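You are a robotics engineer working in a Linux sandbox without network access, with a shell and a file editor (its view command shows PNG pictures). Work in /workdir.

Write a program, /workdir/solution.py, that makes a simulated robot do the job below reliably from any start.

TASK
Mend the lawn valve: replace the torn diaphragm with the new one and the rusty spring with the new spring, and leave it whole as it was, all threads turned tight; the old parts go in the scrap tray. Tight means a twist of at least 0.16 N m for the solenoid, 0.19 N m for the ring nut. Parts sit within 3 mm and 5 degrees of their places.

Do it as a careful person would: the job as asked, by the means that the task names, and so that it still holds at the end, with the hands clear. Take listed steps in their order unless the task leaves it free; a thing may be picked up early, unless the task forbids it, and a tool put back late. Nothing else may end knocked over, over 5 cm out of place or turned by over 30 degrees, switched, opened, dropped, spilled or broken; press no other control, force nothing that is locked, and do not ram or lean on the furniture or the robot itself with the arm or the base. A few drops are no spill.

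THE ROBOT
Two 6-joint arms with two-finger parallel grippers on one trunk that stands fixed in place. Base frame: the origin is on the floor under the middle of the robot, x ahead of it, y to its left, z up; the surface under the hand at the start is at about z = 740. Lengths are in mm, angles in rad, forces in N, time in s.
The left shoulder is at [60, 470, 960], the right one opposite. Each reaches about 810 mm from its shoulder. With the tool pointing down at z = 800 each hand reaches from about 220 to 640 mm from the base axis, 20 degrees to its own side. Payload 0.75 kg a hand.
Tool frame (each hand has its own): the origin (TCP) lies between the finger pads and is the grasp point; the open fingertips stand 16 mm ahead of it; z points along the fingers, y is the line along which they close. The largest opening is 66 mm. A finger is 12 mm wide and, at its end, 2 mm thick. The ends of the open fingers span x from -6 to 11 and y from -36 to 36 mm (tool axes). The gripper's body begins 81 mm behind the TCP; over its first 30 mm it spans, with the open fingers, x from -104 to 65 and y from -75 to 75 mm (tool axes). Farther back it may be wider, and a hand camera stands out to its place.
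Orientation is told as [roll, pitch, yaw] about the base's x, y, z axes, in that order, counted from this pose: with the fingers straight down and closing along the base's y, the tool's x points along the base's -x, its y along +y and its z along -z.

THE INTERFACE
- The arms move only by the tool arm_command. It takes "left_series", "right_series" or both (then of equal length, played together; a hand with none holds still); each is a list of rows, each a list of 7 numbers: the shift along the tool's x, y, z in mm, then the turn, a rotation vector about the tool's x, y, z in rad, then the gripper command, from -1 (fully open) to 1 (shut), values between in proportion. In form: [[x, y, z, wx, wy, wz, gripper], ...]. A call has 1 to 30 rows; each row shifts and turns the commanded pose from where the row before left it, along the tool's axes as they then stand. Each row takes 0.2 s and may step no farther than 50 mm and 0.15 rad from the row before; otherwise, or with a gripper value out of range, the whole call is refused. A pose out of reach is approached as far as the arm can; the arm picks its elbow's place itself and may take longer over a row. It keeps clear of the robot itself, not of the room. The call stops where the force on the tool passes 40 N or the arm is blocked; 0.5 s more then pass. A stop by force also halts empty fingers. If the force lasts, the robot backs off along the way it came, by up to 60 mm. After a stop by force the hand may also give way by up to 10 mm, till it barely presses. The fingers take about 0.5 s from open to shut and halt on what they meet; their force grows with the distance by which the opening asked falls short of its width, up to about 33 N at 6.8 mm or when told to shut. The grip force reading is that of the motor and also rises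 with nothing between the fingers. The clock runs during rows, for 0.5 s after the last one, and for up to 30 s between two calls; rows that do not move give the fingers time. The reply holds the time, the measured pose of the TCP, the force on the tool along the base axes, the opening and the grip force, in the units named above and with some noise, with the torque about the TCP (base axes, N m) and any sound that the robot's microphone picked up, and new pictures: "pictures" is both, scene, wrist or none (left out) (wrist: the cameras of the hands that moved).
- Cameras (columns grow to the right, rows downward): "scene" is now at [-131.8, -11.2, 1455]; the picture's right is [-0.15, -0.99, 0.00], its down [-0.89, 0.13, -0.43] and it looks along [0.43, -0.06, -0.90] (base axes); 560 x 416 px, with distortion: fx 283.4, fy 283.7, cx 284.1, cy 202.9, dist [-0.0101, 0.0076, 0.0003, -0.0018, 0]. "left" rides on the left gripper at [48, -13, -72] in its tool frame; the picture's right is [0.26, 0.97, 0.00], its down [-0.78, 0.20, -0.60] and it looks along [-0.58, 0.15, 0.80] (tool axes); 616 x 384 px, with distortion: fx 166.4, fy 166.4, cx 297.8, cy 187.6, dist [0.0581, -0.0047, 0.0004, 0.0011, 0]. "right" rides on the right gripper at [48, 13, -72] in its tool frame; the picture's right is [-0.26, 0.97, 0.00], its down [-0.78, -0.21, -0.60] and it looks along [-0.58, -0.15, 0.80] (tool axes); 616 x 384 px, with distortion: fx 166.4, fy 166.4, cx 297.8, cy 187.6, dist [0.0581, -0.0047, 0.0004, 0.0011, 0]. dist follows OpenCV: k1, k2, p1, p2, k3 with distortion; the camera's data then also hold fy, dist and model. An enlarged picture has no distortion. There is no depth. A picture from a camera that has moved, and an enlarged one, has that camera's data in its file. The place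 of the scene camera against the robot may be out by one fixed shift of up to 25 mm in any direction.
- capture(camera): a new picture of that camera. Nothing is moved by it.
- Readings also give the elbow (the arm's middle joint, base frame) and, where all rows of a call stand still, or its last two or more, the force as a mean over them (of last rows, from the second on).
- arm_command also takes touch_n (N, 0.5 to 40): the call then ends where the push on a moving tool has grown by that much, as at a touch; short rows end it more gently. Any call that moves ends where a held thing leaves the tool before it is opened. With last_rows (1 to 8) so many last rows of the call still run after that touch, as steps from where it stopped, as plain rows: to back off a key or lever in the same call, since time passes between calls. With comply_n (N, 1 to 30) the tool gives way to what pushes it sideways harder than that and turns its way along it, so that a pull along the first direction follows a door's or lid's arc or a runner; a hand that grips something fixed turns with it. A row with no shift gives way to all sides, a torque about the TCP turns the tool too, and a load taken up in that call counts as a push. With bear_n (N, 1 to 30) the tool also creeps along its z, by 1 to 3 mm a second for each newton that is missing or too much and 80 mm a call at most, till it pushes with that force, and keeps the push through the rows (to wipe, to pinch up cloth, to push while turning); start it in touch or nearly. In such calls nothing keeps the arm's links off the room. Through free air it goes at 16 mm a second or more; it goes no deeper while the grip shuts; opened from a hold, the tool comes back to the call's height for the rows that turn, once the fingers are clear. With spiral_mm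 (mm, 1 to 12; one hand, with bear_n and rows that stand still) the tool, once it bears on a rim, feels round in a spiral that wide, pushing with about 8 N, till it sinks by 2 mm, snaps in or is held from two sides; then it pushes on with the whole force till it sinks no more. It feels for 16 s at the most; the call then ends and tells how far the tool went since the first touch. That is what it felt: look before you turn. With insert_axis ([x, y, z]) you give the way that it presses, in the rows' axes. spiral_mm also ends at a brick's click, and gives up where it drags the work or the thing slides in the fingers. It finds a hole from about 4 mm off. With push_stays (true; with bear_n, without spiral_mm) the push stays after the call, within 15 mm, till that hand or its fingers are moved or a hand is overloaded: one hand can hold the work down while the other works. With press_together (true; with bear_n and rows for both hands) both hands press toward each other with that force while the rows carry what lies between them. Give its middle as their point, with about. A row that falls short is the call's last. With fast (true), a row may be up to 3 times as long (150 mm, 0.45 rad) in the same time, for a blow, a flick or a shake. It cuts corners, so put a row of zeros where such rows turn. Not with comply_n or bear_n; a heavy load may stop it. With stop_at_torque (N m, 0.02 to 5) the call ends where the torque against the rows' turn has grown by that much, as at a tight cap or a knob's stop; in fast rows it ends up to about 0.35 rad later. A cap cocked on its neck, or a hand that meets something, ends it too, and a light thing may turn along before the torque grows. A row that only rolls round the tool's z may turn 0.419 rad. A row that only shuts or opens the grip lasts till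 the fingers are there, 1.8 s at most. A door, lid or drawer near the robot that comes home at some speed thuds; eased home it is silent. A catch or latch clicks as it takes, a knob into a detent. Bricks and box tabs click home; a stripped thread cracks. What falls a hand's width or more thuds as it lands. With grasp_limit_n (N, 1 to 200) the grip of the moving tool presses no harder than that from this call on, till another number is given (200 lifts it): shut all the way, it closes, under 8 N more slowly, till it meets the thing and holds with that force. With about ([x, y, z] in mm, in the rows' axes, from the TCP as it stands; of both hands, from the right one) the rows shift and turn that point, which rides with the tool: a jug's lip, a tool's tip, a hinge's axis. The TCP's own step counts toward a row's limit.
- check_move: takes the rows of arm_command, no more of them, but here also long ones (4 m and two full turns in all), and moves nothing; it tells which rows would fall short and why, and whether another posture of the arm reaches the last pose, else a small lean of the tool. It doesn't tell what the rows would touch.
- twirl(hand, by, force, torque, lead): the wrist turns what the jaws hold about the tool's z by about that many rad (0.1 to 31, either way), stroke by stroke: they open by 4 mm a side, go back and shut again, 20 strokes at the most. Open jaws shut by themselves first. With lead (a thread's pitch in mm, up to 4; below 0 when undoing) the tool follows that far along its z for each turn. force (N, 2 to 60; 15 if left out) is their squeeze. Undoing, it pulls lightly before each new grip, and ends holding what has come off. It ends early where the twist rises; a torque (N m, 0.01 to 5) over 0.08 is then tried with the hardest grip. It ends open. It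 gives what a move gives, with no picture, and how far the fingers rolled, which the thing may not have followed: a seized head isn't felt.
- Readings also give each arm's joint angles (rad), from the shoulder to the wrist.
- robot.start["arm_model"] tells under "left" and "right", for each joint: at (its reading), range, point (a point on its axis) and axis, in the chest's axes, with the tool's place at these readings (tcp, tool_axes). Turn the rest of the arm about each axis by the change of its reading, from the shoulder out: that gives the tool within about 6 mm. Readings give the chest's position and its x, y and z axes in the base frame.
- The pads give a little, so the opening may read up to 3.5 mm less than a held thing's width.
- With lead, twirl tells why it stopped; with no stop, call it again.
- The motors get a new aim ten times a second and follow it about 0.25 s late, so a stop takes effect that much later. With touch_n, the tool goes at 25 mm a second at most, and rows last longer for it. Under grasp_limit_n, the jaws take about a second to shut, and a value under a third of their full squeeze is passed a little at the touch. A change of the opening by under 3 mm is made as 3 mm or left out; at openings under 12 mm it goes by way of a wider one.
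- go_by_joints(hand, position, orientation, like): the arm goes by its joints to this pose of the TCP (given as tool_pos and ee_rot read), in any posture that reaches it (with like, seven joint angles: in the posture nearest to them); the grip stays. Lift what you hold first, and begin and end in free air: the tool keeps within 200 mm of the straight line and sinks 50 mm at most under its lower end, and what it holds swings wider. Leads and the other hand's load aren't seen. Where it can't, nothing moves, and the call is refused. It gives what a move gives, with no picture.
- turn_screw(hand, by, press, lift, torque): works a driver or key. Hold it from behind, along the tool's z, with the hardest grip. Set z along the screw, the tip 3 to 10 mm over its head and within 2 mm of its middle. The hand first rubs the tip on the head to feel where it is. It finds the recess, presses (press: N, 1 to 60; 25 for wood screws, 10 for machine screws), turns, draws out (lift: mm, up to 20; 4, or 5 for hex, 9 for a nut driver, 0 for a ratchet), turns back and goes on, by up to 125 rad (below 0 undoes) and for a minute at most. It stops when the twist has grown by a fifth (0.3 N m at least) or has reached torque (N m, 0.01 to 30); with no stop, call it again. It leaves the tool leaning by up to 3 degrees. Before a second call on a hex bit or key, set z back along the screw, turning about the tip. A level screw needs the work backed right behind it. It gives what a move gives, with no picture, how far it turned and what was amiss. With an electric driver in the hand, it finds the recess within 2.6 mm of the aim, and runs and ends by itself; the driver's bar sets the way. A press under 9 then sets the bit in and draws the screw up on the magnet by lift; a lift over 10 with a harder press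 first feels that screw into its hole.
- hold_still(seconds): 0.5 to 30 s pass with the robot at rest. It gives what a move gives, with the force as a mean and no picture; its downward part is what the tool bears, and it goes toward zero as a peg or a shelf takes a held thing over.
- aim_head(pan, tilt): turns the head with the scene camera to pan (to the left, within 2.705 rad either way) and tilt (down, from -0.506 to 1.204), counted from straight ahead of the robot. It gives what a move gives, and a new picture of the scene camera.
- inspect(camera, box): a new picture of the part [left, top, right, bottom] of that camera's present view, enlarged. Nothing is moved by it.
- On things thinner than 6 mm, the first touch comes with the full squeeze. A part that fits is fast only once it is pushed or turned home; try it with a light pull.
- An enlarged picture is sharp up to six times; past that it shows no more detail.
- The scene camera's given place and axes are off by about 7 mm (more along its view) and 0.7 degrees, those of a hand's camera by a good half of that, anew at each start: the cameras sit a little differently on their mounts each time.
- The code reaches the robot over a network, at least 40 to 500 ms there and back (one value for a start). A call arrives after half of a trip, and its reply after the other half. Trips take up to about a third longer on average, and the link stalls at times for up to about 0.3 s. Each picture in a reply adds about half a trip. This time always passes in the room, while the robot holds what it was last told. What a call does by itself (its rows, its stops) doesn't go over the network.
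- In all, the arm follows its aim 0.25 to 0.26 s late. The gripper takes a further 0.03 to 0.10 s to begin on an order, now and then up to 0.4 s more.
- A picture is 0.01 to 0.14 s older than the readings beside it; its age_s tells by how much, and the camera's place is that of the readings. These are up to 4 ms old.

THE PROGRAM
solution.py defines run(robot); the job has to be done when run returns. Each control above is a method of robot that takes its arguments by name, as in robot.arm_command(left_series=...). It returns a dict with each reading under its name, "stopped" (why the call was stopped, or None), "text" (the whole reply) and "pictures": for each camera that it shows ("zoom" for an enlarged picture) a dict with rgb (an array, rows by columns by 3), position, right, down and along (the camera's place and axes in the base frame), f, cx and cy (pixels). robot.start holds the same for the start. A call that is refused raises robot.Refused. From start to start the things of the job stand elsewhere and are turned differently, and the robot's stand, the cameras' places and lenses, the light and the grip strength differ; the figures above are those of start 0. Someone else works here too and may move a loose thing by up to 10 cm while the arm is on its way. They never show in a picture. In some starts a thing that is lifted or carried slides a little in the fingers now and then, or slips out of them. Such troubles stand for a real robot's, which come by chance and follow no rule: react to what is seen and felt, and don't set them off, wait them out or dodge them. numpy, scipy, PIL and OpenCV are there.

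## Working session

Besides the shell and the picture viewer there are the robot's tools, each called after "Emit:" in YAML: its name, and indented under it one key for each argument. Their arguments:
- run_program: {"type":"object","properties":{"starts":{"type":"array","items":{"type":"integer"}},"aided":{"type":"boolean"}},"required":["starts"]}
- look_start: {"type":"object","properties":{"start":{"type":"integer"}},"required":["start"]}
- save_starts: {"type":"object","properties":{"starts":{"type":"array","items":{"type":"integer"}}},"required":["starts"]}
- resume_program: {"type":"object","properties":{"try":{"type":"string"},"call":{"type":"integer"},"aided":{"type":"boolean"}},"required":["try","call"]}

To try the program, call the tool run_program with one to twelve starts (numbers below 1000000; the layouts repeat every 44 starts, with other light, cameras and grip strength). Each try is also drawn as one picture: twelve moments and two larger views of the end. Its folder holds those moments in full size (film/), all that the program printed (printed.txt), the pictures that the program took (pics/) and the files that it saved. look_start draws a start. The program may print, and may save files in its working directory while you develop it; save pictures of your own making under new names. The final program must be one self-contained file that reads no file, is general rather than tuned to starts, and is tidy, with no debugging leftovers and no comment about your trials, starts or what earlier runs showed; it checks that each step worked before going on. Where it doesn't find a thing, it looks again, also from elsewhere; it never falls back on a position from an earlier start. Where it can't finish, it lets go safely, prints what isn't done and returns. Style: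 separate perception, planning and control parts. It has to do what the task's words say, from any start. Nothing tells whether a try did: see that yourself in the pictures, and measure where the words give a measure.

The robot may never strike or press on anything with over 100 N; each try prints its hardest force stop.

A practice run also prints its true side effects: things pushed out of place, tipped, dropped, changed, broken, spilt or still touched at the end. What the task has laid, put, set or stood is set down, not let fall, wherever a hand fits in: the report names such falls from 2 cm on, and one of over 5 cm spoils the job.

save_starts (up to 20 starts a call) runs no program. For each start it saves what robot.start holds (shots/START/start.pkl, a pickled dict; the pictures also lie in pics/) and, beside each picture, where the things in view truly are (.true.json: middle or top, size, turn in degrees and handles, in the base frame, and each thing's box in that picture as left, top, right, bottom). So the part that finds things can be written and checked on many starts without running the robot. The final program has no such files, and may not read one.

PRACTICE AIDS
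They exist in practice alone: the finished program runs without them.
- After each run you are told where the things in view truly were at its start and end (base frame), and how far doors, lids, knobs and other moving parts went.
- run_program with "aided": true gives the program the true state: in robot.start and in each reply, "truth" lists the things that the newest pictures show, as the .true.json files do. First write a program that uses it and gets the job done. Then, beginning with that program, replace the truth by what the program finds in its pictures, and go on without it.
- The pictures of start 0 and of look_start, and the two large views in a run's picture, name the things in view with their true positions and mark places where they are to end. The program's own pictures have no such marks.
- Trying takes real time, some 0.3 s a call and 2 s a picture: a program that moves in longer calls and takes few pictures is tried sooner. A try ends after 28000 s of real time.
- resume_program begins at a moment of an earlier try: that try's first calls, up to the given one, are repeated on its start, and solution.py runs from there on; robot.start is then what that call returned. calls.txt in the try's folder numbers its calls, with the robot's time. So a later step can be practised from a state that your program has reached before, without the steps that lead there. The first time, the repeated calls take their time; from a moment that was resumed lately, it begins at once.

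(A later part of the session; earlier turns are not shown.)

View /workdir/view/o516.png

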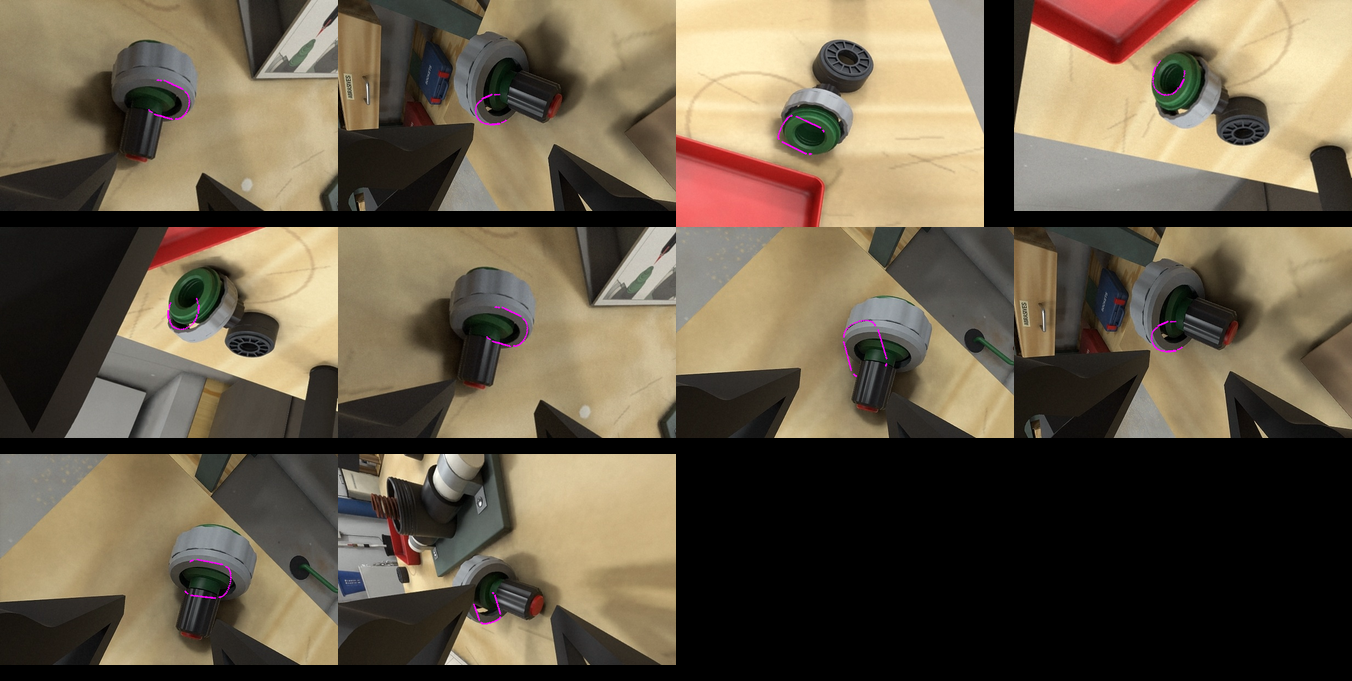

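```bash
cd /workdir && ls && wc -l src/*.py && cat dev/src_067/*.py | md5sum && diff -ru dev/src_067 src | head -500
```

```text
__pycache__
build.sh
dev
mont.py
pics
runs
shots
solution.py
src
start0
tools_list.py
truthlib.py
view
  118 src/a_geometry.py
  285 src/b_fit.py
  194 src/c_shapes.py
  228 src/d_find.py
  424 src/e_control.py
  234 src/f_plan.py
  672 src/g_job.py
 2155 total
023a5bd01472f6085e6753adf4f9a5d0  -
diff -ru dev/src_067/c_shapes.py src/c_shapes.py
--- dev/src_067/c_shapes.py	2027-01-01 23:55:38.537365323 +0000
+++ src/c_shapes.py	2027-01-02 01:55:54.373516236 +0000
@@ -77,13 +77,26 @@
     return lambda eye: joined(drum_edges(9.6, 0.8, 22.2, cue, eye), eye)
 
 
-def bonnet_shape(eye):
-    """What shows of the bonnet and its solenoid while the ring nut rides on it."""
-    dome = joined([ring_edge(19.75, 26, GREEN, 72)], eye, [drum(14.5, 38, 69)])
+DOME_HEIGHT = 26.0     # of the bonnet's green part above the bench, whether it stands or lies
+
+
+def bonnet_top(eye):
+    dome = joined([ring_edge(19.75, DOME_HEIGHT, GREEN, 72)], eye, [drum(14.5, 38, 69)])
     neck = ring_edge(13.5, 39.5, -np.array(GREEN), 48, eye, 1)
     return joined([dome, neck] + drum_edges(8.4, 70, 73, RED, eye, 36), eye)
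 
 
+def bonnet_side(eye):
+    """The solenoid alone: once the bonnet has fallen over, the nut may have slid anywhere along the rest."""
+    *_, foot, top = drum_edges(12.6, 39.5, 70.3, DARK, eye, 48)
+    return joined(wall_edges(13.7, 42, 67, DARK, eye, 22) + [foot, top], eye, [drum(11, 26, 69)])
+
+
+def bonnet_shape(eye):
+    """What shows of the bonnet and its solenoid while the ring nut rides loosely on it."""
+    return bonnet_top(eye) if angle_between(eye - UP * 45, UP) < 1.05 else bonnet_side(eye)
+
+
 def squashed(shape, factor):
     def narrower(eye):
         edges = shape(eye / [1, factor, 1])
@@ -120,6 +133,10 @@
     return ramp(redness, 0.03, 0.08) * ramp(redness, 0.25, 0.18)
 
 
+def black(rgb):
+    return ramp(rgb.mean(-1), 130, 90) * (1 - green(rgb))
+
+
 def warm(rgb):
     r, _, b = shares(rgb)
     return ramp(r - b, 0.03, 0.07)
@@ -152,7 +169,7 @@
 Part = namedtuple('Part', 'name shape tint patch mark radius height pinch width opening force seat entry tilts')
 
 NUT = Part('ring nut', None, grey, 30, None, 30, 20, 9, 58.3, OPEN, 30, 60, 101, ())
-BONNET = Part('bonnet', bonnet_shape, green, 20, (17, 26), 30, 73, 45, 26.6, 48, 30, 64, 74, ())
+BONNET = Part('bonnet', bonnet_shape, green, 20, (17, 26), 30, 73, 45, 26.6, 48, 30, 64, 74, (1.82,))
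 OLD_SPRING = Part('rusty spring', spring_shape(ANY), rust, 10, (8.5, 21), 9.6, 23, 13, 18.9, 36, 24, 64, 79, (np.pi / 2,))
 NEW_SPRING = OLD_SPRING._replace(name='new spring', shape=spring_shape(LIGHT), tint=grey)
 OLD_DIAPHRAGM = Part('torn diaphragm', diaphragm_shape(NOT_WOOD, ANY), faded, 22, (17, 2.5), 22, 19, 12.5, 11.3, 28, 12,
@@ -168,6 +185,10 @@
 NUT_THREAD = 19.7      # how far the nut turns from the start of its thread to its seat
 
 
+def drums_of(part):
+    """Radius, bottom and top of the drums that make up a part."""
+    return [(30, -4, 20), (20, 0, 39), (14.5, 0, 73)] if part is BONNET else [(part.radius, 0, part.height)]
+
+
 def hulls_of(part, pose):
-    drums = [(30, -4, 20), (20, 0, 39), (14.5, 0, 73)] if part is BONNET else [(part.radius, 0, part.height)]
-    return [drum(*size).placed(pose) for size in drums]
+    return [drum(*size).placed(pose) for size in drums_of(part)]
diff -ru dev/src_067/d_find.py src/d_find.py
--- dev/src_067/d_find.py	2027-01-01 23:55:38.537398513 +0000
+++ src/d_find.py	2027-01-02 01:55:54.375203396 +0000
@@ -129,7 +129,7 @@
 
 
 def lowest(part, pose):
-    return min(pose.p[2], pose.at(UP * part.height)[2]) - part.radius * np.sin(pose.tilt)
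+    return min(pose.at(UP * max(z, 0))[2] - radius * np.sin(pose.tilt) for radius, *ends in drums_of(part) for z in ends)
 
 
 def grounded(view, part, pose, level):
@@ -153,11 +153,12 @@
 
 def fit_part(views, part, guess, reach, in_valve=False):
     """The pose of a part that lies within reach of a guess: as guessed, upright, or in any way that it can lie."""
-    (views, shape), middle = suited(views, part, guess, in_valve), middle_of(part, guess)
-    others = [tipped(tilt, toward) for tilt in part.tilts for toward in np.arange(7) * 2 * np.pi / 7]
+    (views, shape), pivot = suited(views, part, guess, in_valve), UP * min(part.height / 2, DOME_HEIGHT)
+    headings = np.linspace(0, 2 * np.pi, max(7, part.height // 3), endpoint=False)
+    others = [tipped(tilt, toward) for tilt in part.tilts for toward in headings]
     best = Fit(guess, 0.0, 0)
     for attitude in [guess.R] + [np.eye(3)] * (guess.tilt > 0.05) + others:
-        laid = Pose(middle - attitude[:, 2] * part.height / 2, attitude)
+        laid = Pose(guess.at(pivot) - attitude @ pivot, attitude)
         starts = [slide(views[0], shape, laid, reach)] + ([triangulate(views, shape, laid, reach)] if views[1:] else [])
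         found = best_of(fit(views, shape, start, (4, 2, 1.2, 0.8), 6.0, 0.15) for start in starts)
         if found.pose.tilt < 0.1:
@@ -169,20 +170,28 @@
     return best
 
 
+def tinted(view, pose, tint, radius, height):
+    """The share of a ring round a part's axis that shows a tint."""
+    pixels = view.project(pose.at(ring_edge(radius, height, ANY).points))
+    return view.sample(pixels, tint(view.smooth).astype(np.float32)).mean()
+
+
 def has_look(view, part, pose, close=False):
-    """Whether what has been fitted has the part's colour, or the new spring's wires."""
+    """Whether what has been fitted has the part's colours, or the new spring's wires."""
     middle = middle_of(part, pose)
     if part is NEW_SPRING and close:
         return view.wires(middle).sample(view.around(middle, 7, 9)).mean() > 0.7 * 255
     if part is NEW_SPRING:
         return coil_likeness(view, middle) > 0.45
-    pixels = view.project(pose.at(ring_edge(*part.mark, ANY).points))
-    return view.sample(pixels, part.tint(view.smooth).astype(np.float32)).mean() > 0.3
+    if part is BONNET:     # the nut hides its dome, its neck or its foot, but never all three
+        return (tinted(view, pose, black, 11, 57) > 0.6
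+                and any(tinted(view, pose, green, *ring) > 0.3 for ring in (part.mark, (6, 36), (12, 2))))
+    return tinted(view, pose, part.tint, *part.mark) > 0.3
 
 
 def is_convincing(view, part, found):
     """The new spring's outline is vague but its wires are telling; the torn diaphragm's colour tells least."""
-    share, count = {NEW_SPRING: (0.35, 50), OLD_DIAPHRAGM: (0.67, 70)}.get(part, (0.6, 0))
+    share, count = {NEW_SPRING: (0.35, 50), OLD_DIAPHRAGM: (0.67, 70), BONNET: (0.6, 60)}.get(part, (0.6, 0))
     return found.share > share and found.count >= count and has_look(view, part, found.pose)
 
 
diff -ru dev/src_067/f_plan.py src/f_plan.py
--- dev/src_067/f_plan.py	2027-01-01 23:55:38.537413333 +0000
+++ src/f_plan.py	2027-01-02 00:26:33.331641839 +0000
@@ -5,6 +5,7 @@
 UPRIGHT_REACH = 575.0     # from the shoulder, with the tool pointing straight down at the bench
 LEANING_REACH = 690.0
 LEANS = (0.0, -0.2, 0.2, -0.35, 0.35, -0.5, 0.5, -0.7, 0.7, -0.9)     # of the tool against a part's axis; below 0 the camera dips
+STEEP_LEAN = -1.05     # only the bonnet is tall enough to be stood up with it
 CROSSWISE = -np.pi / 2
 YAWS = np.arange(24) * np.pi / 12
 
@@ -137,12 +138,16 @@
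 def grasps(hand, bench, part, pose):
     """Tool poses that grip a loose part, with their costs, best first.
 
-    A straight hold is worth most. Held crosswise, a lying spring can only be laid down again, which does for scrap."""
+    A straight hold is worth most. Held aslant, a part that lay on its side can be stood up; held crosswise, it can only
+    be laid down again, which does for scrap."""
     room, middle, options = Room(bench, part), middle_of(part, pose), []
-    lying = part in SPRINGS and pose.tilt > 0.8
-    axes, leans = [pose.axis], {lean: 1 + 2 * abs(lean) if lean else 0 for lean in LEANS if lean <= 0 or not lying}
+    lying = part not in DIAPHRAGMS and pose.tilt > 0.8
+    axes = [pose.axis, -pose.axis] if lying and part in SPRINGS else [pose.axis]
+    leans = {lean: 1 + 2 * abs(lean) if lean else 0 for lean in LEANS if lean <= 0 or not lying}
     if lying:
-        axes, leans[CROSSWISE] = [pose.axis, -pose.axis], 0 if part in SCRAP else 6
+        leans[CROSSWISE] = 0 if part in SCRAP else 6
+    if lying and part is BONNET:
+        leans[STEEP_LEAN] = 3
     for axis in axes:
         R = tipped(angle_between(axis, UP), np.arctan2(axis[1], axis[0]))
         laid = Pose(middle - axis * part.height / 2, R)
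@@ -150,7 +155,7 @@
             for yaw in YAWS:
                 tool = gripping(part, laid, yaw, lean)
                 cost = drawback + awkwardness(hand, tool) + 6 * sum(is_alike(tool, bad) for bad in bench.blocked)
-                if part is BONNET:     # gripped as it was left, it goes back facing as it did
+                if part is BONNET and not lying:     # gripped as it was left, it goes back facing as it did
                     cost += abs(wrap(tool.yaw - bench.facing.get(part, tool.yaw)))
                 if np.isfinite(cost) and tool.axis[2] < -0.6:
                     cost += room.crowding(tool)
@@ -160,13 +165,14 @@
 
 
 def lying_at(part, place, toward):
-    return Pose(place + UP * part.radius, tipped(np.pi / 2, toward)) @ Pose(-UP * part.height / 2)
+    pose = Pose(place, tipped(part.tilts[0], toward)) @ Pose(-UP * part.height / 2)
+    return pose.shifted(UP * (place[2] - lowest(part, pose)))
 
 
 def releases(hand, bench, place):
     """Tool poses that stand the held part at a place, best first.
 
-    A spring that is held crosswise is laid square to the arm, since it can then be gripped aslant and stood up."""
+    A part that is held crosswise is laid square to the arm, since it can then be gripped aslant and stood up."""
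     part, held = hand.hold
     poses = [Pose(place, turn(UP * yaw)) for yaw in YAWS]
     if is_crosswise(hand.hold):
@@ -178,7 +184,7 @@
 
 
 def regrip_cost(hand, bench, part, place):
-    """The cost of the best grasp of a spring that lies at a place, square to the arm."""
+    """The cost of the best grasp of a part that lies at a place, square to the arm."""
     options = grasps(hand, bench, part, lying_at(part, place, hand.bearing(place) + np.pi / 2))
     return options[0][0] if options else np.inf
 
diff -ru dev/src_067/g_job.py src/g_job.py
--- dev/src_067/g_job.py	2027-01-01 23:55:38.537429433 +0000
+++ src/g_job.py	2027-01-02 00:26:33.331913089 +0000
@@ -479,7 +479,7 @@
     def put_aside(self, hand, fetcher):
         part = hand.hold.part
         places = free_places(self.bench, part, hand, fetcher, self.other(hand))[:8]
-        if part is NEW_SPRING and is_crosswise(hand.hold):
+        if part not in SCRAP and is_crosswise(hand.hold):
             places.sort(key=lambda place: np.round(regrip_cost(fetcher, self.bench, part, place)))
         self.set_down(hand, places, 9)
 
@@ -502,7 +502,7 @@
     def open_valve(self):
         self.locate(BONNET)
         place = self.bench.places.get(BONNET)
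-        if place and apart(place.p, self.bench.valve.p) > 75:
+        if place and place.tilt < 0.4 and apart(place.p, self.bench.valve.p) > 75:
             return True
         if self.holder():
             self.put_aside(self.holder(), self.worker)
```

```bash
cd /workdir && mkdir -p dev/src_topple && cp src/*.py dev/src_topple/ && cp dev/src_067/*.py src/ && cat src/*.py > solution.py && md5sum solution.py && python3 dev/unused.py
cat dev/checkpics.py; python3 dev/checkpics.py 067; ls view | tail -5
```

```text
023a5bd01472f6085e6753adf4f9a5d0  solution.py
unused defs ['run']
unused stores ['_']
longest 131 lines 2119
import sys, glob, os
from PIL import Image, ImageDraw
pre=sys.argv[1]
rows=[]
for d in sorted(glob.glob(f'runs/{pre}_start*')):
    ns=sorted(int(os.path.basename(f)[:-9]) for f in glob.glob(d+'/pics/*_zoom.png'))
    s=set(ns)
    tr=[n+1 for n in ns if n>250 and n+1 in s and n+3 in s and n+2 not in s and n-1 not in s and n-2 not in s]
    rows.append((d,tr))
    print(d,tr)
W,H=200,130
cols=max(len(t) for _,t in rows)
half=(len(rows)+1)//2
M=Image.new('RGB',(W*min(cols,4)*2,H*half))
for k,(d,tr) in enumerate(rows):
    for j,n in enumerate(tr[-4:]):
        im=Image.open(f'{d}/pics/{n:03d}_zoom.png').convert('RGB'); im.thumbnail((W,H),Image.LANCZOS)
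        ImageDraw.Draw(im).text((2,2),f'{d.split("start")[1]}/{n}',fill=(255,255,0))
        M.paste(im,(((k//half)*min(cols,4)+j)*W,(k%half)*H))
M.save(f'view/check_{pre}.png')
runs/067_start512 [432, 483, 539, 653]
runs/067_start513 [530, 656]
runs/067_start514 [395, 491, 543, 693]
runs/067_start515 [395, 426, 481, 534, 633]
runs/067_start516 []
runs/067_start517 [367, 419, 458, 553]
runs/067_start518 [480, 533, 587, 627, 651, 666, 768]
runs/067_start519 [333, 424, 448, 461, 577]
runs/067_start520 [436, 468, 497, 551, 699]
runs/067_start521 [269, 467, 540, 598, 711]
runs/067_start522 [429, 472, 605]
runs/067_start523 [378, 393, 461, 506, 607]
check_051.png
check_067.png
m426.png
m516.png
o516.png
```

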